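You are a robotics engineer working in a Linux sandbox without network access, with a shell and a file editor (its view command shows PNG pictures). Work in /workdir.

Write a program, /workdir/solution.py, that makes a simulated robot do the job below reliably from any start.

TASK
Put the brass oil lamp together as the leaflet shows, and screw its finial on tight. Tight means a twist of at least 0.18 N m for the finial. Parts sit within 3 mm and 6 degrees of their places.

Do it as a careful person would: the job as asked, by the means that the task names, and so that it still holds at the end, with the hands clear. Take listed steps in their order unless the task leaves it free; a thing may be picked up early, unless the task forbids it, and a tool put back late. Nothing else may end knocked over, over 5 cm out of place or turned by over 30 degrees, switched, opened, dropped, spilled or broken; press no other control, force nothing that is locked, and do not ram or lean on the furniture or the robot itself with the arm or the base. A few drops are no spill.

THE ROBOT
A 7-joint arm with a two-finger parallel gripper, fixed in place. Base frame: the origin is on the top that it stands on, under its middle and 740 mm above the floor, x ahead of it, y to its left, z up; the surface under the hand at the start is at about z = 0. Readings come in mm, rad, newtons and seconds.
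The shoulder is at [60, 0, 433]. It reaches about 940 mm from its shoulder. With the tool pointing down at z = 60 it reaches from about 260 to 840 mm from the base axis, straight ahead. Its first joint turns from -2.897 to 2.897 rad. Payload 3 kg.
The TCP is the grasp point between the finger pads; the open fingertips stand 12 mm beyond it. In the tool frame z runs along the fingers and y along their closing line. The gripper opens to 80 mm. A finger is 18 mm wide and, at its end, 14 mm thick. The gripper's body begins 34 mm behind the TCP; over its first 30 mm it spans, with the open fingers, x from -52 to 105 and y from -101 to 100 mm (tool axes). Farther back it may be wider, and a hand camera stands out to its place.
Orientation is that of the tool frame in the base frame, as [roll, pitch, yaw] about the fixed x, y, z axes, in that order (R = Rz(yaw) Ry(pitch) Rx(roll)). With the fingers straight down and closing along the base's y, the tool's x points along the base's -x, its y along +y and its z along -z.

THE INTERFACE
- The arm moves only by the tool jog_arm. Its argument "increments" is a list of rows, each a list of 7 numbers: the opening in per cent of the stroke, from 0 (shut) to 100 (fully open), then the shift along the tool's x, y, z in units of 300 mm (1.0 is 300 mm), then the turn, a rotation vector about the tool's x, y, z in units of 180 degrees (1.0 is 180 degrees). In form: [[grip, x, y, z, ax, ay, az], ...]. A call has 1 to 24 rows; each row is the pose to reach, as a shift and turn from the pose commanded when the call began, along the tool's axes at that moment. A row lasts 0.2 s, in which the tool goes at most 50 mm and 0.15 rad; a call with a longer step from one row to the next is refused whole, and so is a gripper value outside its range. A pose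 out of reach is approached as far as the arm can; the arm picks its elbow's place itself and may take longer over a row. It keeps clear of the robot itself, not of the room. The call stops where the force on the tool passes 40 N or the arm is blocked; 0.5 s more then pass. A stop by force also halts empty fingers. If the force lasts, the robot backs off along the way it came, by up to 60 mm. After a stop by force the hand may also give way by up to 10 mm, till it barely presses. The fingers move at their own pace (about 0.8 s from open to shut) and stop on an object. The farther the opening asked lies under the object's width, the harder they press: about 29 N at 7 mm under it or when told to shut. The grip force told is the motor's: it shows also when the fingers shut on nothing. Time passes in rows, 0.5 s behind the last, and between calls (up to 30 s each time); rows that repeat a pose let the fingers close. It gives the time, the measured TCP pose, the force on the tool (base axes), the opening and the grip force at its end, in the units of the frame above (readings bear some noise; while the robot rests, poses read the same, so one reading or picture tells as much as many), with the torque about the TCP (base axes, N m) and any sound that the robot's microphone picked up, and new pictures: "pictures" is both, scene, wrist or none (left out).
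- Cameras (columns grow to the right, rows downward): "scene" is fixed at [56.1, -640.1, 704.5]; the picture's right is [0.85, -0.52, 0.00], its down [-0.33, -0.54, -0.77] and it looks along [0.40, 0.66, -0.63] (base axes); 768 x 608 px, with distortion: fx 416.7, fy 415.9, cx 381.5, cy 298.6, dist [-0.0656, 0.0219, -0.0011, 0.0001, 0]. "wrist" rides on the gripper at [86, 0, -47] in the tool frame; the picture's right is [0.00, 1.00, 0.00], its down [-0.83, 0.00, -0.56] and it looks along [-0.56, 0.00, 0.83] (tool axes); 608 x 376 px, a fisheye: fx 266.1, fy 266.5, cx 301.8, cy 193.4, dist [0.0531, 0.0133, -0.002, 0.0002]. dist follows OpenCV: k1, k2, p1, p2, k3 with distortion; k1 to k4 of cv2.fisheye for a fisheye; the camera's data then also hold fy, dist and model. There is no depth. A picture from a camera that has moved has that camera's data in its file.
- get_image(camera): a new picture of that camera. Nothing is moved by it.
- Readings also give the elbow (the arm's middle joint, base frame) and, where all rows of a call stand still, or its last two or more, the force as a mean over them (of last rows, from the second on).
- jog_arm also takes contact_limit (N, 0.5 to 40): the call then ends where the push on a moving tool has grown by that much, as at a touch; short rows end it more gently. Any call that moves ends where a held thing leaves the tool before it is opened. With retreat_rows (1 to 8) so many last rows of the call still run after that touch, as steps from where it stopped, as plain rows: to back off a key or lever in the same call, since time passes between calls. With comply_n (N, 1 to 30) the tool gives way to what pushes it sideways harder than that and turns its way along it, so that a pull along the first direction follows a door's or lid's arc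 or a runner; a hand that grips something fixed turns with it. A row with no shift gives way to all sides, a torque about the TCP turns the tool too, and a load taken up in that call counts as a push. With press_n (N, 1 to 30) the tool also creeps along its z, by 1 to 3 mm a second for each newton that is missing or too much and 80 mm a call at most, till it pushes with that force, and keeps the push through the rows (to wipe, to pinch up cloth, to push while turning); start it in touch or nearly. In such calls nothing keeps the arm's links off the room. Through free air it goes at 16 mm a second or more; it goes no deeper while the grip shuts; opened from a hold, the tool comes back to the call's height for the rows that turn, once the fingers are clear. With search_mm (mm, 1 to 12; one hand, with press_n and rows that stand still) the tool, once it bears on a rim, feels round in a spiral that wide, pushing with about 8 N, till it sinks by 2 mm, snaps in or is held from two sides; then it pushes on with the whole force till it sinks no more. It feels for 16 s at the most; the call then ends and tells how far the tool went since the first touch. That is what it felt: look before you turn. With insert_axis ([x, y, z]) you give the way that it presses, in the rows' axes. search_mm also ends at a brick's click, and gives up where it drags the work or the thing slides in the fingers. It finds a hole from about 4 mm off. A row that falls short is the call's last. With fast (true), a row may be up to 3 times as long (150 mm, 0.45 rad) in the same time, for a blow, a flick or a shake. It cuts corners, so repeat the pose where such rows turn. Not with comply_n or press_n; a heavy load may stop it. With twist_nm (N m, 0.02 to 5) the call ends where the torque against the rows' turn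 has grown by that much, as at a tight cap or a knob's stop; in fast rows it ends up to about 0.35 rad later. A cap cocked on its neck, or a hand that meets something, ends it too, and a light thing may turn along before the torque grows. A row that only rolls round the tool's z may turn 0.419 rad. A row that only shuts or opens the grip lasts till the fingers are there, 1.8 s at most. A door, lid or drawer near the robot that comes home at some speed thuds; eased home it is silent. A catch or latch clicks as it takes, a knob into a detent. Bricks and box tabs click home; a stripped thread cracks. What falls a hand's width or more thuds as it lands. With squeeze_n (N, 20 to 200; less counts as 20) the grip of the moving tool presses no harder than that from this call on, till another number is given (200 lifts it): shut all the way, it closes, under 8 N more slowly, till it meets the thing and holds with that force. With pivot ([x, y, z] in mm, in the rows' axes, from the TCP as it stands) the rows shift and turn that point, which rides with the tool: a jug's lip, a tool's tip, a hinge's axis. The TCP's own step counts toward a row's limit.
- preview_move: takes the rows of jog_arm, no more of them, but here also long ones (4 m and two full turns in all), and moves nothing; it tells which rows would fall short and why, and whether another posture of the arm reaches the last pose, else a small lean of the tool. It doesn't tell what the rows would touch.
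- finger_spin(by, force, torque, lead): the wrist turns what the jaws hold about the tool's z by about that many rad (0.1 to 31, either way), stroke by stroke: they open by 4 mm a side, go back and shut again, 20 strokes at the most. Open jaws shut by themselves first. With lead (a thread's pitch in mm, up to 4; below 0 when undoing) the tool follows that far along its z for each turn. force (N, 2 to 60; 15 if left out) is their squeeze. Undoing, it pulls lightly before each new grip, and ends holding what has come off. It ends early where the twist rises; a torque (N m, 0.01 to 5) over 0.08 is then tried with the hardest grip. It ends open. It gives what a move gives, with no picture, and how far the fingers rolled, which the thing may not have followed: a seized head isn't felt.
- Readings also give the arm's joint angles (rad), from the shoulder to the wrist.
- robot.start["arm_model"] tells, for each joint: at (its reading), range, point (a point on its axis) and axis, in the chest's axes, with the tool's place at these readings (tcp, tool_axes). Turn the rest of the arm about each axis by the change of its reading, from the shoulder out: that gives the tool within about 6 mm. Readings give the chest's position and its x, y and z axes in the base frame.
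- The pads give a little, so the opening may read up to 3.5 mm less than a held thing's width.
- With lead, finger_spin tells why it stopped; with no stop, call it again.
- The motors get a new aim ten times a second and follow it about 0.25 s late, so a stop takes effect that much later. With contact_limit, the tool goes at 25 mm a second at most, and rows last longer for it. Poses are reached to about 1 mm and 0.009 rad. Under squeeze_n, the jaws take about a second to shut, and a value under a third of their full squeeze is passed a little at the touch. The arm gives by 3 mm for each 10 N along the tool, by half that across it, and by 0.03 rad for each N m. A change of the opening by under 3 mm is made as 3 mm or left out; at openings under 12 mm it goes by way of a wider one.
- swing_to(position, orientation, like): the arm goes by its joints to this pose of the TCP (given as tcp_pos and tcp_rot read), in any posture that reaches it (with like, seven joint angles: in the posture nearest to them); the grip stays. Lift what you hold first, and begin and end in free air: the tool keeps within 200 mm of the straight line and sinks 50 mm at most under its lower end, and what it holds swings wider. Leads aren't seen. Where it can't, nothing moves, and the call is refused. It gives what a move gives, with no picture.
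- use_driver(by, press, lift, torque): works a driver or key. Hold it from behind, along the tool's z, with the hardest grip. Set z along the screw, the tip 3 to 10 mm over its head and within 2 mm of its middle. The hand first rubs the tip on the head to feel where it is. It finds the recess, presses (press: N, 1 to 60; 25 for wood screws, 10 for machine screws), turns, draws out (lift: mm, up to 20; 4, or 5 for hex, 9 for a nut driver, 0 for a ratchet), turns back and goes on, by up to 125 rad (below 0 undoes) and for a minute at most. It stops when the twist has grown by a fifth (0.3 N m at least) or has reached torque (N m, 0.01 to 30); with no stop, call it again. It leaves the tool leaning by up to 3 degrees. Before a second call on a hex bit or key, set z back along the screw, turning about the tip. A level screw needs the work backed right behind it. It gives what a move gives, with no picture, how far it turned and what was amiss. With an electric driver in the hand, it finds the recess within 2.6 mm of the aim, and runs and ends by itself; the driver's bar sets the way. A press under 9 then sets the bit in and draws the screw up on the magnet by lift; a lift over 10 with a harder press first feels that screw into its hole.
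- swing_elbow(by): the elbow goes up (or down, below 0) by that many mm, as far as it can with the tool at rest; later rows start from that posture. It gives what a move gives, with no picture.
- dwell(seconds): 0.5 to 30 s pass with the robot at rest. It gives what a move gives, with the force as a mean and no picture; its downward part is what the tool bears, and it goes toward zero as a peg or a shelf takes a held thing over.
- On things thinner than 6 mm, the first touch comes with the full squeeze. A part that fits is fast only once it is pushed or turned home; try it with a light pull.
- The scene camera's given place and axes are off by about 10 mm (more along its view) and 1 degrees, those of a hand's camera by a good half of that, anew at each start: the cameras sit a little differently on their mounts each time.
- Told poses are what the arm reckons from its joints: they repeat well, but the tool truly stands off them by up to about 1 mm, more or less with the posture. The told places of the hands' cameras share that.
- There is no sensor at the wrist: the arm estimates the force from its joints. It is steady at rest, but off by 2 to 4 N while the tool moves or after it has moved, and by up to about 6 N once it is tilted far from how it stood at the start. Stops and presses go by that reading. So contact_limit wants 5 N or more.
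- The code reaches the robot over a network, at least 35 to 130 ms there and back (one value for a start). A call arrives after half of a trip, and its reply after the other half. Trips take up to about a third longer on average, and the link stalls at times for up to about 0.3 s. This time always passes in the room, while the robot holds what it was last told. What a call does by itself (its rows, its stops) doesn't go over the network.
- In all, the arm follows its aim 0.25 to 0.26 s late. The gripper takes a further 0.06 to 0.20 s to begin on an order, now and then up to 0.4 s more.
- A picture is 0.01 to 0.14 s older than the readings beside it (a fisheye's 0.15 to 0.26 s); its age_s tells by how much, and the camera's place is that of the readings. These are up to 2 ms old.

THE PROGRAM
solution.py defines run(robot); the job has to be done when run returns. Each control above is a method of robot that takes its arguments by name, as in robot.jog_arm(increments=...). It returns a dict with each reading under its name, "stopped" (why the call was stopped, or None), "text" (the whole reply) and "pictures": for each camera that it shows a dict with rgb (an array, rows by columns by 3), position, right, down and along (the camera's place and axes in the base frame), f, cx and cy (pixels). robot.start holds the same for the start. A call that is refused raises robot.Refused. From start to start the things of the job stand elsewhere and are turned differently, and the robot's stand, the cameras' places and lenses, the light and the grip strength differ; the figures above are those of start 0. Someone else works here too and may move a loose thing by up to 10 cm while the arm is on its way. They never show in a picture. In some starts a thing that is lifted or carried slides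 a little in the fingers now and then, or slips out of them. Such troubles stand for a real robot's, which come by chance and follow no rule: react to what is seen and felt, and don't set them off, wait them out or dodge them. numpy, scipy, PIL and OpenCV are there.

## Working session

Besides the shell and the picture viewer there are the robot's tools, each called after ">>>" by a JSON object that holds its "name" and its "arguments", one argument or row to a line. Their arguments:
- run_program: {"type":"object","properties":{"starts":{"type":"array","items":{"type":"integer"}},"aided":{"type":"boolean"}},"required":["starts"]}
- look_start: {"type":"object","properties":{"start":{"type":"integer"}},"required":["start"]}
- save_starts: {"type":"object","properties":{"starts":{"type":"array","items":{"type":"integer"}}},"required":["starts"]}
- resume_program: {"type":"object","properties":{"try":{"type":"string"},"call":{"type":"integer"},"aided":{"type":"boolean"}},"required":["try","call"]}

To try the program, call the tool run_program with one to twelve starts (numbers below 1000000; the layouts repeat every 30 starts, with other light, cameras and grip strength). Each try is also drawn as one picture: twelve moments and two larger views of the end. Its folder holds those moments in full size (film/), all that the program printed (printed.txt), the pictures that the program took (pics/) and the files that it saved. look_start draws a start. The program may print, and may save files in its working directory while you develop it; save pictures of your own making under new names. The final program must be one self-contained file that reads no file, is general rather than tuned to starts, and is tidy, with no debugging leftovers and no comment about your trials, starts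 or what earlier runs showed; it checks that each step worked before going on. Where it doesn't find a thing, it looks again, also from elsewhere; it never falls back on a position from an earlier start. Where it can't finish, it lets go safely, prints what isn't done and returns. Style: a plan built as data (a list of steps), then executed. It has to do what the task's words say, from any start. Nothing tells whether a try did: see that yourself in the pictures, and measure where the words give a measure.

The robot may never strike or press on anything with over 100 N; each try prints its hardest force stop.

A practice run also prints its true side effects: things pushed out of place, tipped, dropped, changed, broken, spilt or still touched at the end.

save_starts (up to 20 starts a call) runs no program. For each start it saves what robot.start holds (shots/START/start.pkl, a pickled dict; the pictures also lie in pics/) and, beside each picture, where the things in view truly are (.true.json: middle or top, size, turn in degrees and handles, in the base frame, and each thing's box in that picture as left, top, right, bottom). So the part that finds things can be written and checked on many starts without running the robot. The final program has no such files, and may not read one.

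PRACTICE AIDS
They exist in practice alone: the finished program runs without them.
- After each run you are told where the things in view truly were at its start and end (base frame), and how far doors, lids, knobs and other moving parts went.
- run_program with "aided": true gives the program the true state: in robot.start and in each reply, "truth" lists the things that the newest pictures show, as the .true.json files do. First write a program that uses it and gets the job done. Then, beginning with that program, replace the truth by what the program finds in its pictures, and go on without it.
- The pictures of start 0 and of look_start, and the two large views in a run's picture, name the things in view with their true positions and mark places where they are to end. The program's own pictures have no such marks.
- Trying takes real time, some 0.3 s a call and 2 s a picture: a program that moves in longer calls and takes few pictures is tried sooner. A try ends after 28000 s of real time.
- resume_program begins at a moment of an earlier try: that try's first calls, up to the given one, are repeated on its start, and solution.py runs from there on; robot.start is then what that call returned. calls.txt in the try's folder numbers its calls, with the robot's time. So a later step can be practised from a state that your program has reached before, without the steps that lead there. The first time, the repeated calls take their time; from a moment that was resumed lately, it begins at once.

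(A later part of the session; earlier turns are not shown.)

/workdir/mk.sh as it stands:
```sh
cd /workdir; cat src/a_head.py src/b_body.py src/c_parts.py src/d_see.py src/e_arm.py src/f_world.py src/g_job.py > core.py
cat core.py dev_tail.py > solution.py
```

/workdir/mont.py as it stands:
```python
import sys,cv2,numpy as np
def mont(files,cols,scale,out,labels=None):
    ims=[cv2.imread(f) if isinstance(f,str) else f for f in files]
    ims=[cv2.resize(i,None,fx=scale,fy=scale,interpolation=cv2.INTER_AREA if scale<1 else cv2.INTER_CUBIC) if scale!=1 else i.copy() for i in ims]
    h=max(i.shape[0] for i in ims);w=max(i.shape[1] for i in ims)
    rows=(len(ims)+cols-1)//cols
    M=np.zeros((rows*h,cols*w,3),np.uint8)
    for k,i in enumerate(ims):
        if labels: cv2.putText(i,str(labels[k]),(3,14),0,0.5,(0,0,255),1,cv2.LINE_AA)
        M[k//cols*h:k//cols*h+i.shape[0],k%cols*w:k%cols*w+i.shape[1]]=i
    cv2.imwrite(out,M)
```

```bash
cd /workdir; cat src/e_arm.py src/f_world.py
```

```text
# ---------------------------------------------------------------- moving the arm

TWIST = 0.25  # N m; the finial needs 0.18, and the arm's reading of it is coarse


class Failure(Exception):
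    """A step that did not work, with the reason."""


class OutOfReach(Failure):
    """A move for which no pose is in reach and clear."""


class GiveUp(Exception):
    """A state from which the job cannot go on."""


class Arm:
    """The robot, moved by poses in the base frame."""

    def __init__(self, robot):
        self.robot, self.reply = robot, robot.start
        self.opening = 80.0
        self.calls_left = 1500

    @property
    def pose(self):
        return Pose(np.array(self.reply["tcp_pos"], float),
                    Rotation.from_euler("xyz", self.reply["tcp_rot"]).as_matrix())

    @property
    def joints(self):
        return np.array(self.reply["joint angles"], float)

    @property
    def gap(self):
        return self.reply["finger_gap"]

    def call(self, control, **arguments):
        self.calls_left -= 1
        if self.calls_left == 0:
            raise GiveUp("it takes too many moves")
        try:
            self.reply = getattr(self.robot, control)(**arguments)
        except self.robot.Refused as refusal:
            raise Failure(f"{control} was refused: {refusal}") from refusal
        return self.reply

    def rows(self, poses):
        here = self.pose
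        return [[float(v) for v in (self.opening / 0.8, *(here.R.T @ (to.p - here.p) / 300),
                                    *(rotvec(here.R.T @ to.R) / np.pi))] for to in poses]

    def follow(self, poses, **options):
        """Runs through the poses; tells whether it got to the last."""
        for first in range(0, len(poses), 23):
            batch = poses[first:first + 23]
            self.call("jog_arm", increments=self.rows(batch + batch[-1:]), pictures="none", **options)
            if self.reply["stopped"] or not self.pose.is_like(batch[-1], 4.0, 0.04):
                return False
        return True

    def line(self, goal, step=35.0, **options):
        return self.follow(self.pose.between(goal, step, step / 300), **options)

    def reaches(self, poses):
        """Asks the robot whether it can run through these poses from where it is."""
        try:
            return "would fall short" not in self.robot.preview_move(increments=self.rows(poses))["text"]
        except self.robot.Refused:
            return False

    def set_opening(self, opening, **options):
        self.opening = float(np.clip(opening, 0, 80))
        self.follow([self.pose], **options)

    def swing(self, q, halvings=2):
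        """Goes by the joints to a posture, in shorter stages if the robot asks for it; tells whether it got there."""
        goal = tool_pose(q)
        try:
            self.call("swing_to", position=goal.p.tolist(), like=[float(v) for v in q],
                      orientation=Rotation.from_matrix(goal.R).as_euler("xyz").tolist())
        except Failure:
            if halvings == 0:
                raise
            return self.swing((self.joints + q) / 2, halvings - 1) and self.swing(q, halvings - 1)
        return not self.reply["stopped"] and self.pose.is_like(goal, 8.0, 0.06)

    def feel_for_hole(self):
        """Presses lightly downward and feels round in a spiral, till what is held sinks."""
        self.call("jog_arm", increments=self.rows([self.pose] * 3), pictures="none",
                  press_n=5, search_mm=4, insert_axis=(-self.pose.R[2]).tolist())

    def turn_in(self, angle):
        """Spins what is between the fingers down its thread; tells whether it came to a stop."""
        self.call("finger_spin", by=angle, lead=1.0, force=15, torque=TWIST)
        self.opening = self.gap
        return bool(self.reply["stopped"])

    def wrench(self, start, opening):
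        """One brisk tightening stroke with a hard grip; tells whether it met the twist that is wanted."""
        self.line(start)
        self.set_opening(0, squeeze_n=34)
        here = self.pose
        self.follow([here.rolled(angle) for angle in (0.2, 0.4, 0.6)], twist_nm=TWIST)
        met = "torque grew" in (self.reply["stopped"] or "")
        self.set_opening(opening)
        return met

    def picture(self):
        self.call("jog_arm", increments=self.rows([self.pose]), pictures="wrist")
        return self.reply["pictures"]["wrist"]


# ---------------------------------------------------------------- planning the moves

TABLE = Block(UP[None], np.zeros(1), 1.0)


def hand_spheres(opening, held=None):
    return np.vstack([HAND, finger_points(opening)] + ([] if held is None else [held.spheres()]))


def clearance(q, hand, obstacles):
    """The room left round the hand and the arm in one posture."""
    pose = tool_pose(q)
    return room_left(np.vstack([placed(hand, pose.R, pose.p), arm_spheres(q)]), obstacles)


class Station(NamedTuple):
    """Poses to be run through in straight lines, and the posture for the first."""
    poses: list
    q: np.ndarray
    cost: float


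def is_clear(poses, hand, obstacles, least=0.0):
    """Whether the hand has room on straight lines through the poses."""
    path = poses[:1] + [p for a, b in zip(poses, poses[1:]) for p in a.between(b, 30, 0.3)]
    return all(room_left(placed(hand, p.R, p.p), obstacles) >= least for p in path[::-1])


def runs_through(poses, obstacles):
    """The ways, as lists of postures, in which the arm can run through the poses."""
    for last in postures(poses[-1]):
        run = [last]
        for pose in poses[-2::-1]:
            run.insert(0, None if run[0] is None else solve_joints(pose, run[0]))
        if run[0] is not None and all(room_left(arm_spheres(q), obstacles) >= 0 for q in run):
            yield run


def stations(options, hand, obstacles, near):
    """The best few of the (poses, cost) options that are in reach and clear, each with another last pose."""
    found = []
    for poses, cost in sorted(options, key=lambda option: option[1]):
        if len(found) >= 10 and found[9].cost <= cost:
            break
        if any(station.poses[-1] is poses[-1] for station in found) or not is_clear(poses, hand, obstacles):
            continue
        for run in islice(runs_through(poses, obstacles), 1):
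            effort = max(map(strain, run)) + 0.03 * run[-1][4] ** 2 + 0.005 * (run[0][6] - near[6]) ** 2
            insort(found, Station(poses, run[0], cost + effort), key=lambda station: station.cost)
    return found


def raised(q, height):
    """A posture like q with the tool at this height at least, and at an easy reach."""
    pose = tool_pose(q)
    if pose.p[2] >= height:
        return q
    wrist = (pose.p - TOOL_LENGTH * pose.R[:, 2] - SHOULDER) * [1, 1, 0]
    reach = np.linalg.norm(wrist)
    outward = np.clip(np.clip(reach, 400, 620) - reach, pose.p[2] - height, height - pose.p[2])
    return solve_joints(pose.at_height(height).shifted(unit(wrist) * outward), q)


def joint_line(a, b, spacing=0.08):
    """Closely spaced postures from one to another."""
    return np.linspace(a, b, int(np.ceil(np.max(np.abs(b - a) * [2, 2, 2, 2, 1, 1, 0.6]) / spacing)) + 1)


def stages(a, b):
    """Postures that lead on to b, so many that the tool keeps near a straight line from each to the next."""
    places = np.array([tool_pose(q).p for q in joint_line(a, b, 0.3)])
    if len(places) < 2:
        return []
    bend = np.linalg.norm(places - np.linspace(places[0], places[-1], len(places)), axis=1).max()
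    if bend < 140 and places[:, 2].min() > places[[0, -1], 2].min() - 30:
        return [b]
    return stages(a, (a + b) / 2) + stages((a + b) / 2, b)


def detour(start, goal, is_free):
    """Postures from one to another with free lines between them, found by growing a tree from either end."""
    def furthest(a, b):
        return [a, *takewhile(is_free, joint_line(a, b)[1:])][-1]

    chance = np.random.default_rng(0)
    trees = [[[start]], [[goal]]]
    for _ in range(250):
        aim = np.clip(chance.normal(start + chance.random() * (goal - start), 0.5), JOINT_LOW + 0.1, JOINT_HIGH - 0.1)
        for tree in trees:
            branch = min(tree, key=lambda branch: np.linalg.norm(branch[-1] - aim))
            aim = furthest(branch[-1], aim)
            tree.append(branch + [aim])
        if np.allclose(trees[0][-1][-1], aim):
            path = trees[0][-1] + trees[1][-1][-2::-1]
            path, short = path if path[0] is start else path[::-1], [start]
            while len(path) > 1:
                path = path[next((k for k in range(len(path) - 1, 1, -1)
                                  if np.allclose(furthest(path[0], path[k]), path[k])), 1):]
                short.append(path[0])
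            return short
        trees.reverse()
    raise OutOfReach("no clear way leads there")


def route(start, goal, hand, obstacles):
    """Postures that lead from one to another: straight, over the top, or else by a detour."""
    least = min(0.0, clearance(start, hand, obstacles), clearance(goal, hand, obstacles)) - 1

    def is_free(q):
        pose = tool_pose(q)
        return pose.R[2, 2] < -0.2 and pose.p[2] < 560 and clearance(q, hand, obstacles) > least

    for heights in [(0, 0), (130, 130), (0, 280), (280, 0), (280, 280), (350, 350), (440, 440)]:
        path = [start, raised(start, heights[0]), raised(goal, heights[1]), goal]
        if all(q is not None for q in path) and all(is_free(q) for leg in pairwise(path) for q in joint_line(*leg)):
            break
    else:
        path = detour(start, goal, is_free)
    return [q for leg in pairwise(path) for q in stages(*leg)]


# ---------------------------------------------------------------- knowing the table

class Sighting:
    """The outline of one thing in one view."""

    def __init__(self, view, edge):
        self.view, self.edge, self.fits = view, thinned(edge, 60), {}

    def fit(self, rest):
        if rest not in self.fits:
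            self.fits[rest] = fit_rest(self.view, self.edge, rest)
        return self.fits[rest]


class Thing:
    """Something of brass on the table, known by its sightings."""

    def __init__(self):
        self.sightings, self.body, self.rest = [], None, None

    def cost(self, rest):
        return sum(sighting.fit(rest).cost for sighting in self.sightings[-7:])

    def take_as(self, rest):
        self.rest = rest
        self.body = self.sightings[-1].fit(rest).body


class World:
    """What the wrist camera has shown: its own mount, the loose parts, the lamp and the leaflet."""

    def __init__(self, picture, tool):
        camera = View(picture).camera
        self.mount = self.told_mount = Pose(tool.R.T @ (camera.p - tool.p), tool.R.T @ camera.R)
        self.views, self.things, self.named, self.walls = [], [], {}, []
        self.rests = {part: part.rests[:1] for part in [FOOT] + STACK} | {FINIAL: FINIAL.rests}
        self.lamp, self.stacked, self.tips = None, [], []

    def view(self, picture, tool, opening):
        view = View(picture, tool, opening)
        view.mount_at(self.mount)
        return view

    def lamp_bodies(self):
        if self.lamp is None:
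            return []
        return [Body(ROD, self.lamp)] + [Body(p, self.lamp + seat_of(p) * UP) for p in [FOOT] + self.stacked]

    def bodies(self, without=None):
        """All that is known to stand on the table, but for one part (FOOT: the whole lamp)."""
        loose = [thing.body for thing in self.things if thing is not self.named.get(without)]
        return loose + ([] if without is FOOT else self.lamp_bodies())

    def obstacles(self, without=None):
        loose = [thing.body for thing in self.things if thing is not self.named.get(without)]
        posts = [post for body in loose for post in body.posts(3.0)]
        if without is not FOOT and self.lamp is not None:
            posts += [Post(self.lamp[:2], 45, 22, 3.0), Post(self.lamp[:2], 5, ROD.height, 10.0)]
            posts += [post for body in self.lamp_bodies()[1:] for post in body.posts(6.0)]
        return [TABLE] + STAND + self.walls + posts

    def is_free(self, spot):
        """Whether there is bare table round a spot, with room for the hand over it."""
        if room_left(np.array([[*spot[:2], 30, 50], [*spot[:2], 100, 110]]), self.obstacles()[1:]) < 0:
            return False
        ring = np.vstack([circle(spot, UP, radius, 12) for radius in (30, 70)])
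        return np.any([view.lookup(view.green, view.project(ring)) for view in self.views], axis=0).all()

    def take_in(self, view, held=None):
        """Notes the things that a view shows whole, and forgets those in whose place it shows the table."""
        in_hand = [] if held is None else [held.carried_by(view.tool)]
        if self.lamp is not None:
            self.follow_lamp(view, view.unhidden(self.bodies(FOOT) + in_hand))
        unhidden = view.unhidden(self.lamp_bodies() + in_hand)
        self.things = [thing for thing in self.things if bare_share(view, thing.body, unhidden) < 0.6]
        rests = [rest for rests in self.rests.values() for rest in rests]
        for blob in view.blobs:
            if blob.on_table.mean() > 0.7 and view.lookup(unhidden, blob.edge).mean() > 0.85:
                self.note(Sighting(view, blob.edge[blob.on_table]), rests)
        self.name_things()

    def note(self, sighting, rests):
        """Adds a sighting to the thing at its place, if one of these rests explains it."""
        view = sighting.view
        place = view.on_level(sighting.edge.mean(axis=0), 10)
        if not rests or view.distance_to(place) > min(700, 2.2 * view.camera.p[2]):
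            return
        rest = min(rests, key=lambda rest: sighting.fit(rest).cost)
        body, cost = sighting.fit(rest)
        if cost < 0:
            thing = next((t for t in self.things if np.linalg.norm(t.body.middle - body.middle) < 22), None)
            if thing is None:
                self.things.append(thing := Thing())
            thing.sightings.append(sighting)
            thing.take_as(rest)

    def expect_anyhow(self, part):
        """From now on the part may be on the table in any of its rests."""
        self.rests[part] = part.rests

    def remove(self, part):
        """The part is no longer on the table."""
        self.things = [thing for thing in self.things if thing is not self.named.get(part)]
        self.named.pop(part, None)
        self.rests.pop(part, None)

    def follow_lamp(self, view, unhidden):
        """Finds the lamp anew if the view shows the table in a part of its place."""
        if bare_share(view, Body(FOOT, self.lamp), unhidden) < 0.08:
            return
        line = np.arange(-120, 121, 3.0)
        places = self.lamp + np.stack([*np.meshgrid(line, line), np.zeros((len(line),) * 2)], axis=-1).reshape(-1, 1, 3)
        inner, outer = (view.project(places + circle(z * UP, UP, r, 24)) for z, r in ((5, 56), (0, 65)))
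        green, brass = view.green & unhidden, view.brass & unhidden
        scores = (view.lookup(brass, inner) * 1.0 - 2 * view.lookup(green, inner) + view.lookup(green, outer)).mean(axis=1)
        best = places[scores > scores.max() - 0.03, 0].mean(axis=0)
        if scores.max() > 0.9 and np.linalg.norm(best - self.lamp) > 5:
            self.lamp = best

    def height_error(self, view, part):
        """How far over its seat a view from the side shows the part on the rod; None if it does not."""
        unhidden = view.unhidden([body for body in self.bodies() if body.part not in (ROD, part)])
        evidence = np.where(view.brass, 1.0, np.where(view.green, -1.0, -0.5)) * unhidden
        seated = Body(part, self.lamp + seat_of(part) * UP)
        errors = np.r_[np.arange(-6, 12, 0.5), np.arange(12, ROD.height - seat_of(part), 2.0)]
        shapes = (view.silhouette([seated.shifted(error * UP)]) & unhidden for error in errors)
        scores, areas = np.array([(evidence[shape].sum(), shape.sum()) for shape in shapes]).T
        best = np.argmax(scores)
        view.dbg = (errors[best], scores[best], areas[best])
        return errors[best] if scores[best] > max(40, 0.5 * areas[best]) else None

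    def name_things(self):
        """Shares out the parts among the things, so that all sightings are best explained."""
        parts = list(self.rests)
        best = [[min(self.rests[part], key=thing.cost) for part in parts] for thing in self.things]
        costs = np.array([[thing.cost(rest) for rest in rests] for thing, rests in zip(self.things, best)])
        self.named = {}
        for row, column in zip(*linear_sum_assignment(np.minimum(costs, 0).reshape(len(best), len(parts)))):
            if costs[row, column] < 0:
                self.things[row].take_as(best[row][column])
                self.named[parts[column]] = self.things[row]

    def calibrate(self):
        """Finds the camera's mount with which the views agree best on where things are; gives their spread (pixels)."""
        things = list(self.named.values())
        marks = [(s.view, k, thing.rest.height, s.view.project(s.fit(thing.rest).body.middle))
                 for k, thing in enumerate(things) for s in thing.sightings if s.fit(thing.rest).cost < 0]
        marks += [(view, things.index(self.named[FOOT]), ROD.height, pixel) for view, pixel in self.tips] * 2

        def mount(numbers):
            return Pose(self.told_mount.p + numbers[:3], self.told_mount.R @ spin(numbers[3:6] / 500))

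        def misfit(numbers):
            places = numbers[6:].reshape(-1, 2)
            for view in self.views:
                view.mount_at(mount(numbers))
            errors = [view.project(np.r_[places[k], height]) - pixel for view, k, height, pixel in marks]
            return np.r_[np.ravel(errors), numbers[:6] / 15]

        guess = np.r_[np.zeros(6), np.ravel([thing.body.middle[:2] for thing in things])]
        for scale in (3.0, 0.4):
            result = least_squares(misfit, guess, loss="soft_l1", f_scale=scale, max_nfev=40)
            guess = result.x
        self.mount = mount(result.x)
        self.things, spread = [], np.median(np.abs(misfit(result.x)))
        for view in self.views:
            self.take_in(view)
        return spread

    def find_leaflet(self, bearing):
        """Finds the leaflet by its paper against the table; tells whether it is there."""
        inside = [(a, t) for a in np.linspace(-198, 198, 9) for t in (12, 60, 150)]
        inside += [(a, t) for a in (-198, 198) for t in (30, 90, 120)]
        outside = [(a, -12) for a in np.linspace(-198, 198, 17)]
        outside += [(a, t) for a in (-222, 222) for t in range(0, 121, 20)]
        across, along = np.array(inside + outside).T
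        signs = np.r_[np.ones(len(inside)), -np.ones(len(outside))]
        behind, height = np.where(along > 0, 0.451, 1.0) * along, 0.892 * along.clip(0)
        maps = [cv2.GaussianBlur((v.paper * 1.0 - v.green) * v.unhidden(), (0, 0), 4) for v in self.views]

        def scores(places):
            x, y, facing = places.T[..., None]
            c, s = np.cos(facing), np.sin(facing)
            points = np.stack([x - behind * c - across * s, y - behind * s + across * c, height + 0 * x], axis=-1)
            return np.mean([v.lookup(m, v.project(points)) for v, m in zip(self.views, maps)], axis=0) @ signs

        places = np.array([(*(SHOULDER + r * heading(b))[:2], b + np.pi + turn) for r in range(340, 800, 25)
                           for b in bearing + np.arange(-1.3, 1.3, 0.06) for turn in np.arange(-1.2, 1.21, 0.12)])
        steps = np.stack(np.meshgrid(*[np.linspace(-1, 1, 5)] * 3), axis=-1).reshape(-1, 3) * [24, 24, 0.12]
        for scale in (1, 0.5, 0.25, 0.12, 0):
            leaders = places[np.argsort(-scores(places))[:8]]
            places = (leaders[:, None] + scale * steps).reshape(-1, 3)
        if scores(leaders)[0] > 0.2 * len(signs):
            self.walls = leaflet_blocks(*leaders[0])
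        return bool(self.walls)
```

```bash
cd /workdir; cat src/c_parts.py src/d_see.py
```

```text
# ---------------------------------------------------------------- the lamp's parts

class Part:
    """A turned part. outline: (height, radius) corners from its bottom to its top.

    width is what the fingers close on, play how much wider they open round it,
    and toe how far over its bottom their tips may reach.
    """

    def __init__(self, name, outline, width=0.0, toe=1.5):
        self.name, self.width, self.toe = name, width, toe
        self.outline = np.array(outline, float)
        self.height, self.radius = self.outline.max(axis=0)
        self.play = 12 if width < 2 * self.radius else 16
        self.belly = self.outline[self.outline[:, 1] == self.radius, 0].mean()
        heights = np.linspace(0, self.height, 100)
        self.balance = np.average(heights, weights=np.interp(heights, *self.outline.T) ** 2)
        self.tipping = np.arctan2(self.outline[0, 1], self.balance)

    @cached_property
    def rests(self):
        """The ways in which it can rest on the table, upright first."""
        centre = np.array([self.balance, 0])
        corners = np.vstack([self.outline, self.outline * [1, -1]])
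        corners = corners[ConvexHull(corners).vertices]
        rests = []
        for a, b in zip(corners, np.roll(corners, -1, axis=0)):
            along = unit(b - a)
            down = np.array([along[1], -along[0]])
            if down[1] >= 0 and a @ along < centre @ along < b @ along and np.linalg.norm(b - a) > 2:
                rests.append(Rest(self, np.arccos(-down[0]), (a - [self.height / 2, 0]) @ down))
        even = np.allclose(self.outline, self.outline[::-1] * [-1, 1] + [self.height, 0])
        return sorted((rest for rest in rests if rest.lean < 1.6 or not even), key=lambda rest: rest.lean)


class Rest(NamedTuple):
    """A way of resting: the lean of the part's axis from upright, and the height of its middle."""
    part: Part
    lean: float
    height: float

    def at(self, x, y, azimuth=0.0):
        axis = np.sin(self.lean) * heading(azimuth) + np.cos(self.lean) * UP
        return Body(self.part, np.array([x, y, self.height]) - axis * self.part.height / 2, axis)


FOOT = Part("foot", [(0, 60), (5, 60), (11.3, 51.2), (32, 20)])
BELL = Part("bell", [(0, 20), (6, 20), (13, 12.3), (18, 10.5)], 40)
VASE = Part("vase", [(0, 12), (8, 18), (11.5, 18), (23, 11), (30, 10)], 36)
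DISC = Part("disc", [(0, 23), (6.5, 23), (10.5, 14), (12, 5)], 46)
SPOOL = Part("spool", [(0, 12), (2.5, 12), (5, 8), (19, 8), (21.5, 12), (24, 12)], 24)
LARGE_DISH = Part("large dish", [(0, 23), (11.3, 52), (15, 52), (15, 11), (26, 11)], 22, toe=10.5)
BALL = Part("ball", [(0, 9.8), (8.5, 15), (11.5, 15), (20, 9.8)], 30)
SMALL_DISH = Part("small dish", [(0, 15), (7.4, 36), (10.5, 36), (10.5, 11), (22, 11)], 22, toe=12)
CONE = Part("cone", [(0, 11), (6, 15), (12, 15)], 30)
FINIAL = Part("finial", [(0, 10), (3, 10), (7, 13.5), (16.5, 13.5), (37, 2.7), (44, 1.3)], 27, toe=6)
STACK = [BELL, VASE, DISC, SPOOL, LARGE_DISH, BALL, SMALL_DISH, CONE]
ROD = Part("rod", [(0, 2.5), (207, 2.5)])
BORE = 3.5
TIP = 2.35


def seat_of(part):
    """The height of a part's bottom on the finished lamp."""
    order = [FOOT] + STACK + [FINIAL]
    return sum(lower.height for lower in order[:order.index(part)])


class Body(NamedTuple):
    """A part at a place: the middle of its bottom face, and its axis."""
    part: Part
    base: np.ndarray
    axis: np.ndarray = UP

    @property
    def middle(self):
        return self.base + self.axis * self.part.height / 2

    @property
    def top(self):
        return self.base + self.axis * self.part.height

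    @property
    def is_upright(self):
        return self.axis[2] > 0.99

    def shifted(self, shift):
        return Body(self.part, self.base + shift, self.axis)

    def seen_from(self, pose):
        return Body(self.part, pose.R.T @ (self.base - pose.p), pose.R.T @ self.axis)

    def carried_by(self, pose):
        return Body(self.part, pose.R @ self.base + pose.p, pose.R @ self.axis)

    def rings(self, count):
        """Points round each corner of the outline."""
        u, v = square_to(self.axis)
        angles = np.linspace(0, 2 * np.pi, count, endpoint=False)[:, None]
        heights, radii = self.part.outline.T[..., None, None]
        return self.base + heights * self.axis + radii * (np.cos(angles) * u + np.sin(angles) * v)

    def slices(self):
        """Convex pieces, as points, that make up the body; they are short, for a lens that bends lines."""
        rings = self.rings(24)
        for a, b in zip(rings, rings[1:]):
            steps = np.linspace(a, b, int(np.linalg.norm(a[0] - b[0]) / 40) + 2)
            yield from map(np.vstack, zip(steps, steps[1:]))

    def points(self):
        return self.rings(16).reshape(-1, 3)

    def spheres(self):
        return np.pad(self.points(), ((0, 0), (0, 1)))

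    def posts(self, margin):
        """Upright cylinders that hold the body: its wide part and what stands over that."""
        points = self.points()
        spread = np.hypot(*(points - self.middle)[:, :2].T)
        shoulder = points[spread > 0.7 * spread.max(), 2].max()
        over = spread[points[:, 2] >= shoulder + 1]
        posts = [Post(self.middle[:2], spread.max(), shoulder, margin, points[:, 2].min())]
        return posts + [Post(self.middle[:2], over.max() + 3, points[:, 2].max(), margin, shoulder)] if len(over) else posts


def leaflet_blocks(x, y, facing):
    """The slanted leaflet, whose lower edge has its middle at x, y, and the wall that runs about level with it."""
    edge, back = np.array([x, y, 0.0]), -heading(facing)
    side, slope = np.cross(UP, back), unit(134 * UP - 265 * back)
    normals = np.array([slope, side, -side, UP, back, -back])
    walls = [heading(facing + turn)[None] for turn in (-0.12, 0.12)]
    return [Block(normals, normals @ edge + [0, 210, 210, 265, 193, 0], 14.0),
            *(Block(normal, normal @ (edge + 232 * back), 12.0) for normal in walls)]


# ---------------------------------------------------------------- reading pictures

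TABLE_COLOUR = np.array([0.78, 1.0, 0.87])
EDGE_INSET = 0.2


def sample(image, pixels):
    """Values of a one-channel image between its pixels."""
    return ndimage.map_coordinates(image, [pixels[..., 1], pixels[..., 0]], order=1, mode="nearest")


def is_green(rgb):
    r, g, b = np.moveaxis(rgb, -1, 0)
    return (r < 0.92 * g) & (r > 0.6 * g) & (b > 0.72 * g) & (b < 1.05 * g) & (g > 12)


def circle(centre, axis, radius, count):
    u, v = square_to(axis)
    angles = np.linspace(0, 2 * np.pi, count, endpoint=False)[:, None]
    return centre + radius * (np.cos(angles) * u + np.sin(angles) * v)


def thinned(points, count):
    return points[::len(points) // count + 1]


class Blob(NamedTuple):
    """A brass patch: points on its outline, and which of them border on the table."""
    edge: np.ndarray
    on_table: np.ndarray


class View:
    """A picture, sorted by colour, and the camera that took it."""

    def __init__(self, picture, tool=None, opening=0.0):
        self.tool, self.opening = tool, opening
        self.camera = Pose(np.array(picture["position"], float),
                           np.column_stack([picture[axis] for axis in ("right", "down", "along")]))
        self.focus = np.array([picture["f"], picture["fy"]])
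        self.centre = np.array([picture["cx"], picture["cy"]])
        self.fisheye, self.dist = picture["model"] == "fisheye", picture["dist"]
        self.rgb = picture["rgb"]
        self.size = np.array(self.rgb.shape[1::-1])

        rgb = cv2.GaussianBlur(self.rgb.astype(np.float32), (0, 0), 0.7)
        glare = np.minimum(rgb[..., 0], rgb[..., 1]) > 225
        smooth = cv2.GaussianBlur(rgb, (0, 0), 1.0)
        green = is_green(smooth)
        if green.mean() > 0.03:
            table = np.median(smooth[green], axis=0)
            gain = (TABLE_COLOUR * table[1] / table).astype(np.float32)
            rgb, smooth = rgb * gain, smooth * gain
        r, g, b = np.moveaxis(rgb, -1, 0)
        yellow = r - 0.9 * b
        purity = yellow / (r + g + b + 12)
        brass = (((purity > 0.16) | (yellow > 60)) & (g > 0.4 * r) & (r > 0.72 * g)
                 & (b < 0.68 * g + 0.2 * (g - 150).clip(0)))
        brass = ndimage.binary_opening(brass, np.ones((2, 2)))
        glare &= ndimage.binary_dilation(brass, iterations=8)
        self.brass = brass | glare
        self.green = is_green(smooth)
        self.light = r + g
        self.paper = ~self.green & (smooth.min(axis=2) > 1.15 * np.median(g[green] if green.any() else g))
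        self.blobs = self.trace([np.where(glare, 0.25, purity), np.where(glare, 120, yellow)])

    def mount_at(self, mount):
        self.camera = Pose(self.tool.p + self.tool.R @ mount.p, self.tool.R @ mount.R)

    def project(self, points):
        x, y, z = np.moveaxis((points - self.camera.p) @ self.camera.R, -1, 0)
        k = self.dist
        if self.fisheye:
            radius = np.hypot(x, y) + 1e-9
            angle = np.minimum(np.arctan2(radius, z), 1.8)
            scale = angle * np.polyval([*k[3::-1], 1], angle ** 2) / radius
        else:
            depth = np.maximum(z, 0.5 * np.hypot(x, y)) + 1e-9
            scale = np.polyval([k[1], k[0], 1], (x * x + y * y) / depth ** 2) / depth
        return np.stack([x * scale, y * scale], axis=-1) * self.focus + self.centre

    def on_level(self, pixels, height):
        """Where the rays through these pixels meet a level plane."""
        flat = (pixels - self.centre) / self.focus
        bent = np.linalg.norm(flat, axis=-1, keepdims=True) + 1e-9
        plain = bent
        for _ in range(6):
            plain = bent / np.polyval([*(self.dist[3::-1] if self.fisheye else self.dist[1::-1]), 1], plain ** 2)
        angle = plain if self.fisheye else np.arctan(plain)
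        rays = np.concatenate([flat / bent * np.sin(angle), np.cos(angle)], axis=-1) @ self.camera.R.T
        return self.camera.p + rays * (self.camera.p[2] - height) / np.maximum(-rays[..., 2:], 1e-3)

    def distance_to(self, point):
        return np.linalg.norm(point - self.camera.p)

    def lookup(self, image, pixels):
        """An image's values at the nearest pixels; 0 outside it."""
        column, row = np.moveaxis(np.clip(pixels.round().astype(int), 0, self.size - 1), -1, 0)
        return image[row, column] * np.all((pixels >= 0) & (pixels < self.size), axis=-1)

    def cover(self, shapes, margin=0):
        """The pixels covered by convex shapes, each given by points in the room."""
        mask = np.zeros(self.size[::-1], np.uint8)
        for points in shapes:
            cv2.fillConvexPoly(mask, cv2.convexHull((16 * self.project(points)).astype(np.int32)), 1, shift=4)
        return cv2.dilate(mask, cv2.getStructuringElement(cv2.MORPH_ELLIPSE, (2 * margin + 1,) * 2)) > 0

    def silhouette(self, bodies, margin=0):
        return self.cover([piece for body in bodies for piece in body.slices()], margin)

    def unhidden(self, bodies=()):
        """The pixels that are taken up neither by the lens's rim, nor the hand, nor these bodies."""
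        half = self.opening / 2
        boxes = [box_points((-21, 21), (y, y + 26), (-40, -35)) for y in range(-104, 104, 26)]
        for side in ([1, 1, 1, 1], [1, -1, 1, 1]):
            boxes += [box_points((-10, 10), (half - 1, half + 15), (-8, 13.5)) * side,
                      box_points((-11, 11), (half + 2, half + 28), (-35, -8)) * side]
        mask = np.zeros(self.size[::-1], np.uint8)
        cv2.circle(mask, tuple(int(v) for v in self.centre), 300, 1, -1)
        cv2.rectangle(mask, (0, 0), tuple(int(v) for v in self.size - 1), 0, 6)
        hand = self.cover(placed(box, self.tool.R, self.tool.p)[:, :3] for box in boxes)
        return (mask > 0) & ~hand & ~self.silhouette(bodies, 3)

    def trace(self, images):
        """The brass patches, their borders moved to where each image is halfway between in and out."""
        blobs, steps = [], np.linspace(-2.4, 2.4, 25)
        for contour in cv2.findContours(self.brass.astype(np.uint8), cv2.RETR_EXTERNAL, cv2.CHAIN_APPROX_NONE)[0]:
            if cv2.contourArea(contour) < 25:
                continue
            edge = contour[:, 0].astype(float)
            tangent = ndimage.gaussian_filter1d(edge, 2.0, axis=0, order=1, mode="wrap")
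            outward = unit(np.c_[-tangent[:, 1], tangent[:, 0]] + 1e-9)
            for image in images:
                values = sample(image, edge[:, None] + steps[:, None] * outward[:, None])
                inner, outer = values[:, 1:5].mean(axis=1, keepdims=True), values[:, -3:].mean(axis=1, keepdims=True)
                share = np.clip((values - outer) / np.maximum(inner - outer, 1e-3), 0, 1)
                share[:, :3] = 1
                edge = edge + (0.2 * share.sum(axis=1, keepdims=True) - 2.5) * outward
            on_table = self.lookup(self.green, edge + 3.5 * outward) | self.lookup(self.green, edge + 6 * outward)
            blobs.append(Blob(edge + EDGE_INSET * outward, on_table))
        return blobs

    def round_spot(self, centre, axis, radius, reach, least=0.15):
        """The pixel at the middle of a small round face or hole, or None if none scores at least this well.

        It is looked for up to reach (mm) from centre, in the plane square to the axis.
        """
        step = 0.2
        line = np.arange(-reach - 2 * radius, reach + 2 * radius, step)
        u, v = square_to(axis)
        plane = centre + line[None, :, None] * u + line[:, None, None] * v
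        patch = cv2.remap(np.sqrt(self.rgb.astype(np.float32)), self.project(plane).astype(np.float32), None,
                          cv2.INTER_CUBIC)
        dv, du = np.gradient(cv2.GaussianBlur(patch, (0, 0), 1.0), step, axis=(0, 1))
        grain = np.sum((du + 1j * dv) ** 2, axis=2)
        grain /= np.abs(grain) + 4 * np.sqrt(np.abs(grain)) + 1
        span = np.arange(-int(1.8 * radius / step), int(1.8 * radius / step) + 1) * step
        offsets = span[None, :] + 1j * span[:, None]
        band = np.exp(-0.5 * ((np.abs(offsets) - radius) / 0.45) ** 2)
        ring = band / band.sum() * np.exp(2j * np.angle(offsets))
        score = cv2.filter2D(grain.real, -1, ring.real) + cv2.filter2D(grain.imag, -1, ring.imag)
        best = np.argmax(np.where(np.hypot(*np.meshgrid(line, line)) <= reach, score, 0))
        self.last_score = score.flat[best]
        if score.flat[best] < least:
            return None
        patches = ndimage.label(score > 0.8 * score.flat[best])[0]
        weights = (patches == patches.flat[best]) * (score - 0.8 * score.flat[best])
        return self.project(np.tensordot(weights / weights.sum(), plane, 2))


def outline_distance(view, body, pixels):
    """How far (in pixels) each pixel lies outside the body's outline in a view; below 0 is inside."""
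    rings = view.project(body.rings(40))
    distance = np.full(len(pixels), np.inf)
    for pair in zip(rings, rings[1:]):
        points = np.vstack(pair)
        hull = points[cv2.convexHull(points.astype(np.float32), returnPoints=False)[:, 0]]
        sides = np.diff(hull, axis=0, append=hull[:1])
        normals = sides[:, ::-1] * [1, -1] / (np.hypot(*sides.T)[:, None] + 1e-12)
        distance = np.minimum(distance, (pixels @ normals.T - np.sum(normals * hull, axis=1)).max(axis=1))
    return distance


def settle(misfit, count, rounds=8):
    """The few numbers that bring misfit(numbers) to 0, with little heed for outliers."""
    numbers = np.zeros(count)
    for k in range(rounds):
        errors = misfit(numbers)
        slopes = np.column_stack([(misfit(numbers + 0.05 * e) - errors) / 0.05 for e in np.eye(count)])
        weighted = slopes.T / (1 + (errors / max(1.0, 6 * 0.5 ** k)) ** 2)
        step = -np.linalg.solve(weighted @ slopes + 0.05 * np.eye(count), weighted @ errors)
        numbers += np.clip(step, -8, 8)
        if k >= 2 and np.abs(step).max() < 0.05:
            break
    return numbers


class Fit(NamedTuple):
    """A body laid over a brass patch; a cost below 0 speaks for it."""
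    body: Body
    cost: float


def fit_rest(view, edge, rest):
    """The place and turn in which a part, resting in this way, best explains an outline."""
    turning = 0.1 < rest.lean < 3.0

    def middle_of(pixels):
        return view.on_level((pixels.min(axis=0) + pixels.max(axis=0)) / 2, rest.height)[:2]

    def guess(azimuth):
        seen = middle_of(edge)
        place = 2 * seen - middle_of(view.project(rest.at(*seen, azimuth).points()))
        return np.abs(outline_distance(view, rest.at(*place, azimuth), edge)).mean(), *place, azimuth

    def fitted(start):
        def body(numbers):
            return rest.at(*(start[:2] + numbers[:2]), start[2] + numbers[2] / 20 if turning else 0.0)

        found = body(settle(lambda numbers: outline_distance(view, body(numbers), edge), 3 if turning else 2))
        misfit = np.log1p((outline_distance(view, found, edge) / 0.8) ** 2).mean()
        return Fit(found, min(misfit + bore_doubt(view, found) - 1.5, 1.0))

    guesses = np.array(sorted(map(guess, np.arange(12) * np.pi / 6 if turning else [0.0])))
    rough = rest.at(*guesses[0, 1:])
    if guesses[0, 0] > 1.5 + 2.5 * view.focus[0] / view.distance_to(rough.middle):
        return Fit(rough, 1.0)
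    return min(map(fitted, guesses[:3, 1:]), key=lambda fit: fit.cost)


def bore_doubt(view, body):
    """From 0, if the bore shows dark on the face that looks at the camera, to 0.8 if it does not."""
    facing = unit(view.camera.p - body.middle) @ body.axis
    if abs(facing) < 0.45 or body.part is FOOT or (body.part is FINIAL and facing > 0):
        return 0.5
    mouth = body.top if facing > 0 else body.base
    inside, around = (sample(view.light, view.project(circle(mouth, body.axis, r, 12))).mean() for r in (1.8, 6.0))
    return 0.8 * min(inside / around, 1.0)


def edge_near(view, body, unhidden, within):
    """The points between brass and table that lie within some pixels of a body's outline."""
    edge = np.vstack([np.zeros((0, 2))] + [blob.edge[blob.on_table] for blob in view.blobs])
    edge = edge[view.lookup(unhidden & view.silhouette([body], within + 1), edge)]
    return thinned(edge[np.abs(outline_distance(view, body, edge)) < within], 90)


def fit_close(view, unhidden, body, slack):
    """A body, refined by its outline and bore in a close view; None if the view does not bear it out.

    slack tells how freely six numbers may change: its shifts across and along the fingers' closing line
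    and up, its leans about the first two of these, and the pixels by which its outline looks inset.
    """
    bore = None
    if body.part is not FINIAL and unit(view.camera.p - body.top) @ body.axis > 0.6:
        bore = view.round_spot(body.top, body.axis, BORE - 0.1, 8, 0.22)
    slack, numbers = np.array(slack) + 1e-3, np.zeros(6)
    closing = view.tool.R[:, 1]
    ways = np.array([np.cross(closing, UP), closing, UP])

    def moved(by):
        axis = unit(body.axis + np.cross(by[3:5] @ ways[:2], body.axis) / 40)
        return Body(body.part, body.middle + by[:3] @ ways - axis * body.part.height / 2, axis)

    def misfit(change):
        by = numbers + slack * change
        found = moved(by)
        aside = [] if bore is None else np.tile(view.project(found.top) - bore, 16)
        return np.r_[outline_distance(view, found, edge) + by[5], aside, np.tile(by / slack, 2)]

    for within in (20, 6, 3):
        edge = edge_near(view, moved(numbers), unhidden, within)
        numbers = numbers + slack * settle(misfit, 6)
    errors = misfit(np.zeros(6))[:len(edge)]
    view.dbg = (len(edge), bore is not None, np.abs(errors).mean() if len(edge) else 0)
    return moved(numbers) if np.sum(np.abs(errors) < 1.2) > max(20, 0.6 * len(edge)) else None


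def bare_share(view, body, unhidden):
    """The share of a body's place in which the view shows the bare table; 0 if the place is hidden."""
    if view.distance_to(body.middle) > 700:
        return 0.0
    place = view.silhouette([body])
    seen = place & unhidden
    return view.green[seen].mean() if seen.sum() > max(30, 0.25 * place.sum()) else 0.0
```

```bash
cd /workdir; cat dev_tail.py; cat tmp/cal.py tmp/cal2.py; ls runs | tail -30; cat tr.sh
```

```text
# ================= dev
import pickle, time, sys, traceback
np.set_printoptions(suppress=True, linewidth=200, precision=1)
LOG=[];T0=time.time();JOB=[None];TR={}
TN={'bell piece':BELL,'vase piece':VASE,'disc piece':DISC,'spool piece':SPOOL,'large oil dish':LARGE_DISH,'ball piece':BALL,'small oil dish':SMALL_DISH,'cone piece':CONE,'finial':FINIAL,'lamp foot':FOOT}
OUT=open('trace.txt','w')
def say(*x):
    r=JOB[0].arm.reply;print('%6.1f'%r['time'],*x,file=OUT,flush=True)
def _stack(): return '>'.join(f.name for f in traceback.extract_stack()[:-2] if hasattr(Job,f.name) and f.name not in('look',))
_call=Arm.call
def call(s,control,**k):
    if time.time()-T0>2400: raise SystemExit('wall time')
    try: r=_call(s,control,**k)
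    except Failure as e: say('  ! refused',e);raise
    for t in r.get('truth') or []:
        if t['name'] in TN: TR[TN[t['name']]]=t
    if r.get('pictures'):
        j=JOB[0];tag=_stack();LOG.append((tag,r,dict(held=None if j.held is None else (j.held.part.name,j.held.base,j.held.axis),lamp=j.world.lamp,mount=tuple(j.world.mount),stacked=[p.name for p in j.world.stacked])));say('  pic',len(LOG)-1,tag,'tcp',np.array(r['tcp_pos']),'gap',r['finger_gap'])
    if r['stopped'] or r.get('heard') or control=='finger_spin': say('  !',control,_stack(),'tcp',np.array(r['tcp_pos']),'gap',r['finger_gap'],'F',r['contact_force'],(r['stopped'] or '')[:110],r.get('heard') or '',r.get('fingers rolled',''))
    if control in('jog_arm','swing_to','finger_spin') and JOB[0] and JOB[0].world.walls:
        c=room_left(arm_spheres(s.joints),JOB[0].world.obstacles())
        if c<-3: say('  ! arm room %.0f'%c,_stack(),s.joints)
    return r
Arm.call=call
def err(b):
    t=TR.get(b.part);return '' if t is None else 'err %s tilt %s'%(b.middle-t['centre'],t['tilt'])
_fc=fit_close
def fit_close(view,unhidden,body,slack):
    c=_fc(view,unhidden,body,slack)
    if c is None: say('    close',body.part.name,False,'n %d bore %d res %.2f'%view.dbg)
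    else: say('    close',body.part.name,'moved',c.middle-body.middle,'lean %.0f'%np.degrees(np.arccos(min(1,c.axis@body.axis))),'n %d bore %d res %.2f'%view.dbg,err(c))
    return c
_he=World.height_error
def he(s,view,part):
    e=_he(s,view,part);say('    height',part.name,e,np.array(view.dbg),TR.get(part,{}).get('centre'));return e
World.height_error=he
def wrapm(name,after=None):
    f=getattr(Job,name)
    def g(s,*a,**k):
        try: r=f(s,*a,**k)
        except (Failure,GiveUp) as e: say('  X',name,type(e).__name__,e);raise
        if after: say(name,*after(s,r,*a))
        return r
    setattr(Job,name,g)
wrapm('take',lambda s,r,p,g,w:(p.name,g.__name__,s.held is not None,'q',s.arm.joints,'tilt %.2f'%np.arcsin(s.arm.pose.R[2,0]),'gap',s.arm.gap,'N',s.arm.reply['finger_force']))
wrapm('sight',lambda s,r:('lamp',s.world.lamp,(s.world.lamp-TR[FOOT]['centre'])[:2] if TR else '','q',s.arm.joints))
wrapm('enter',lambda s,r:(s.held.carried_by(s.arm.pose).base-s.world.lamp,))
wrapm('sits_at',lambda s,r,p,*a:(p.name,r,'real %.0f'%(time.time()-T0),'q',s.arm.joints))
wrapm('put_down',lambda s,r:([(p.name,t.body.middle,t.body.axis) for p,t in s.world.named.items() if len(s.world.rests[p])>1],))
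wrapm('search',lambda s,r,*a:([p.name for p in s.world.named],));wrapm('visit');wrapm('check_hold');wrapm('travel')
_wc=World.calibrate
def wc(s):
    r=_wc(s);say('calibrate',s.mount.p-s.told_mount.p,'spread %.2f'%r,'tips',len(s.tips),'things',len(s.things),'named',len(s.named));return r
World.calibrate=wc
_wr=Arm.wrench
def wr(s,*a):
    if TR and not LOG[-1][0].startswith('screw'): s.picture();say('  before',TR[FINIAL]['yaw'],TR[FOOT]['yaw'])
    r=_wr(s,*a)
    if TR: s.picture()
    say('  wrench',r,(TR[FINIAL]['yaw'],TR[FOOT]['yaw']) if TR else '');return r
Arm.wrench=wr
_sw=Arm.swing
def sw(s,q,*a):
    r=_sw(s,q,*a)
    if not r or np.abs(s.joints-q).max()>0.15: say('  ! swing off',r,q,s.joints)
    return r
Arm.swing=sw
_det=detour
def detour(*a):
    r=_det(*a);say('  ! detour',len(r));return r
_re=Arm.reaches
def rea(s,p):
    r=_re(s,p)
    if not r:
        try: t=s.robot.preview_move(increments=s.rows(p))['text']
        except Exception as e: t=str(e)
        say('  ! preview',_stack(),s.joints,t[:300].replace(chr(10),' '))
    return r
Arm.reaches=rea
_init=Job.__init__
def init(s,robot): _init(s,robot);JOB[0]=s
Job.__init__=init
_run=run
def run(robot):
    try: _run(robot)
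    finally: pickle.dump(LOG,open('log.pkl','wb'))
import sys; sys.path.insert(0,'/workdir')
from vt import *
np.set_printoptions(precision=1,suppress=True,linewidth=200)
def best_mount(log):
    """mount from the true places: rod tips and bores in close views"""
    marks=[];m=Pose(*log[-1][2]['mount']);T0={}
    for e in log:
        v,held,lamp,T=state(e);v.mount_at(m)
        if e[0].endswith('sight') or e[0].startswith('calibrate>look'):
            if FOOT in T:
                P=np.r_[T[FOOT]['centre'][:2],207];px=v.round_spot(P,UP,TIP,7)
                if px is not None: marks.append((v,P,px))
        if e[0].endswith('take'):
            for p,t in T.items():
                if p in STACK and t['tilt']==0 and t['centre'][2]<20:
                    P=np.r_[t['centre'][:2],p.height]
                    if v.distance_to(P)<260 and unit(v.camera.p-P)[2]>.7 and v.lookup(v.unhidden(),v.project(P)):
                        px=v.round_spot(P,UP,BORE-.1,7,.25)
                        if px is not None: marks.append((v,P,px))
    def f(n):
        out=[]
        for v,P,px in marks:
            v.mount_at(Pose(m.p+n[:3],m.R@spin(n[3:]/500)));out.append((v.project(P)-px)*v.distance_to(P)/266)
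        return np.ravel(out)
    r=least_squares(f,np.zeros(6),loss='soft_l1',f_scale=.5);n=r.x;M=Pose(m.p+n[:3],m.R@spin(n[3:]/500))
    return M,len(marks),np.median(np.abs(r.fun))
def tcp_err(m,M): # where a point at the TCP is believed to be
    return m.p+m.R@(M.R.T@(-M.p))
if __name__=='__main__':
  from multiprocessing import Pool
  def go(run):
    log=load(run);M,n,res=best_mount(log);m=Pose(*log[-1][2]['mount']);t=told_mount(view(log[0][1]))
    pickle.dump(tuple(M),open(f'/workdir/runs/{run}/mount.pkl','wb'))
    return run,n,'%.2f'%res,'true-told',M.p-t.p,np.degrees(rotvec(t.R.T@M.R)),'used-true',m.p-M.p,np.degrees(rotvec(M.R.T@m.R)),'tcp err',tcp_err(m,M)
  for r in Pool(2).map(go,sys.argv[1:]): print(*r)
import sys; sys.path.insert(0,'/workdir')
from vt import *
import core
np.set_printoptions(precision=1,suppress=True,linewidth=200)
from cal import tcp_err
run=sys.argv[1];log=load(run);M=Pose(*pickle.load(open(f'runs/{run}/mount.pkl','rb')))
w=World(log[0][1]['pictures']['wrist'],tool(log[0][1]));first=True;ims=[]
_ls=core.least_squares;last=[]
def ls(*a,**k): r=_ls(*a,**k);last[:]=[r];return r
core.least_squares=ls
for tag,r,d in log:
    if not tag.startswith(('survey','calibrate>look')): break
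    if first and tag.startswith('calib'): print(w.calibrate(),tcp_err(w.mount,M));first=False
    v=w.view(r['pictures']['wrist'],tool(r),80);w.take_in(v);w.views.append(v);tip=None
    if not first:
        tip=v.round_spot(w.named[FOOT].body.base+207*UP,UP,TIP,11);w.tips+=[(v,tip)]*(tip is not None)
        print('tilt %.2f az %.2f'%(np.arcsin(v.tool.R[2,0]),np.arctan2(v.tool.R[1,0],v.tool.R[0,0])),v.last_score)
    ims.append(draw(v,1,pts=[tip]))
names=[(p.name,w.views.index(s.view)) for p,t in w.named.items() for s in t.sightings if s.fit(t.rest).cost<0]+[('tip',i) for i in range(len(w.tips))]
print(w.calibrate(),tcp_err(w.mount,M))
print([(n,e.round(1).tolist()) for n,e in zip(names,last[0].fun[:-6].reshape(-1,2)) if np.abs(e).max()>.5])
ims+=[0*ims[0]]*(len(ims)%2);cv2.imwrite('tmp/m.png',np.vstack([np.hstack(ims[i:i+2]) for i in range(0,len(ims),2)]))
019_start0
019_start1
019_start2
019_start3
019_start4
019_start5
019_start6
019_start7
019_start8
019_start9
020_start13
021_start13
022_start13
023_start12
023_start14
024_start12
025_start0
025_start1
025_start2
025_start3
025_start4
025_start5
027_start1
027_start2
027_start22
027_start26
027_start3
027_start5
028_start22
029_start22
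# usage: tr.sh run  -> compact trace
grep -v "  pic " /workdir/runs/$1/trace.txt | awk '!/    close/ || /False/ || /lean [1-9]/' | cut -c1-${2:-190}
```

```bash
cd /workdir; sed -i "1s|.*|import sys; sys.path.insert(0,'/workdir'); sys.path.insert(0,'/workdir/tmp')|" tmp/cal2.py; sh mk.sh; OMP_NUM_THREADS=1 python3 tmp/cal2.py 027_start22; cat vt.py
```

```text
0.08304494765521157 [-4.6 -0.8 -8.9]
tilt 0.50 az -3.00 0.5747098
tilt 0.10 az -1.51 0.25510612
tilt 0.50 az -0.01 0.15083912
0.3788558549654073 [-1.5 -2.3 -1.3]
[(('spool', 1), [-0.7, 0.1]), (('spool', 2), [0.8, 0.4]), (('spool', 3), [0.5, -1.5]), (('small dish', 2), [1.4, 0.2]), (('small dish', 3), [0.6, -0.2]), (('small dish', 4), [1.5, -0.6]), (('foot', 2), [-0.0, 0.9]), (('vase', 1), [-0.8, 0.3]), (('disc', 0), [-0.2, -0.8]), (('disc', 1), [-2.2, -0.1]), (('disc', 2), [1.2, -0.2]), (('disc', 4), [-0.5, 0.0]), (('cone', 1), [-0.8, 0.2]), (('cone', 2), [0.6, -0.4]), (('bell', 0), [0.6, -0.4]), (('bell', 1), [-1.2, 0.3]), (('bell', 4), [-1.1, -0.0]), (('tip', 1), [0.0, -11.3]), (('tip', 2), [-2.6, 7.2])]
from core import *
import pickle
from mont import mont
NAMES={'bell piece':BELL,'vase piece':VASE,'disc piece':DISC,'spool piece':SPOOL,'large oil dish':LARGE_DISH,'ball piece':BALL,'small oil dish':SMALL_DISH,'cone piece':CONE,'finial':FINIAL,'lamp foot':FOOT}
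def load(run): return pickle.load(open(f'/workdir/runs/{run}/log.pkl','rb'))
def tool(r): return Pose(np.array(r['tcp_pos'],float),Rotation.from_euler('xyz',r['tcp_rot']).as_matrix())
def view(r): v=View(r['pictures']['wrist'],tool(r),r['finger_gap']);v.rgb=r['pictures']['wrist']['rgb'];return v
def told_mount(v): return Pose(v.tool.R.T@(v.camera.p-v.tool.p),v.tool.R.T@v.camera.R)
def draw(v,k=2,bodies=(),pts=(),box=None,edges=True):
    im=v.rgb[...,::-1].copy();m=~v.unhidden();im[m]=im[m]*0.8+np.array([40,0,0])
    x0=y0=0
    if box is not None:
        x0,y0,x1,y1=[int(b) for b in box];im=cv2.copyMakeBorder(im,300,300,300,300,0)[y0+300:y1+300,x0+300:x1+300]
    im=cv2.resize(im,None,fx=k,fy=k,interpolation=cv2.INTER_CUBIC)
    f=lambda p:tuple(int(round(c)) for c in (np.array(p)-[x0,y0]+0.5)*k-0.5)
    if edges:
      for b in v.blobs:
        for p,t in zip(b.edge,b.on_table): cv2.circle(im,f(p),0 if k<4 else 1,(0,0,255) if t else (255,0,255),-1)
    for b in bodies:
        if b is None: continue
        for ring in v.project(b.rings(40)): cv2.polylines(im,[np.array([f(p) for p in ring])],True,(255,255,0),1)
    for p in pts:
        if p is not None: cv2.drawMarker(im,f(p),(0,255,0),0,8)
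    return im
PARTS={p.name:p for p in NAMES.values()}
def state(entry):
    tag,r,d=entry;v=view(r);v.mount_at(Pose(*d['mount']))
    held=None if d['held'] is None else Body(PARTS[d['held'][0]],d['held'][1],d['held'][2])
    lamp=[] if d['lamp'] is None else [Body(ROD,d['lamp'])]+[Body(p,d['lamp']+seat_of(p)*UP) for p in [FOOT]+[PARTS[n] for n in d['stacked']]]
    T={NAMES[t['name']]:t for t in r.get('truth') or [] if t['name'] in NAMES}
    return v,held,lamp,T
```

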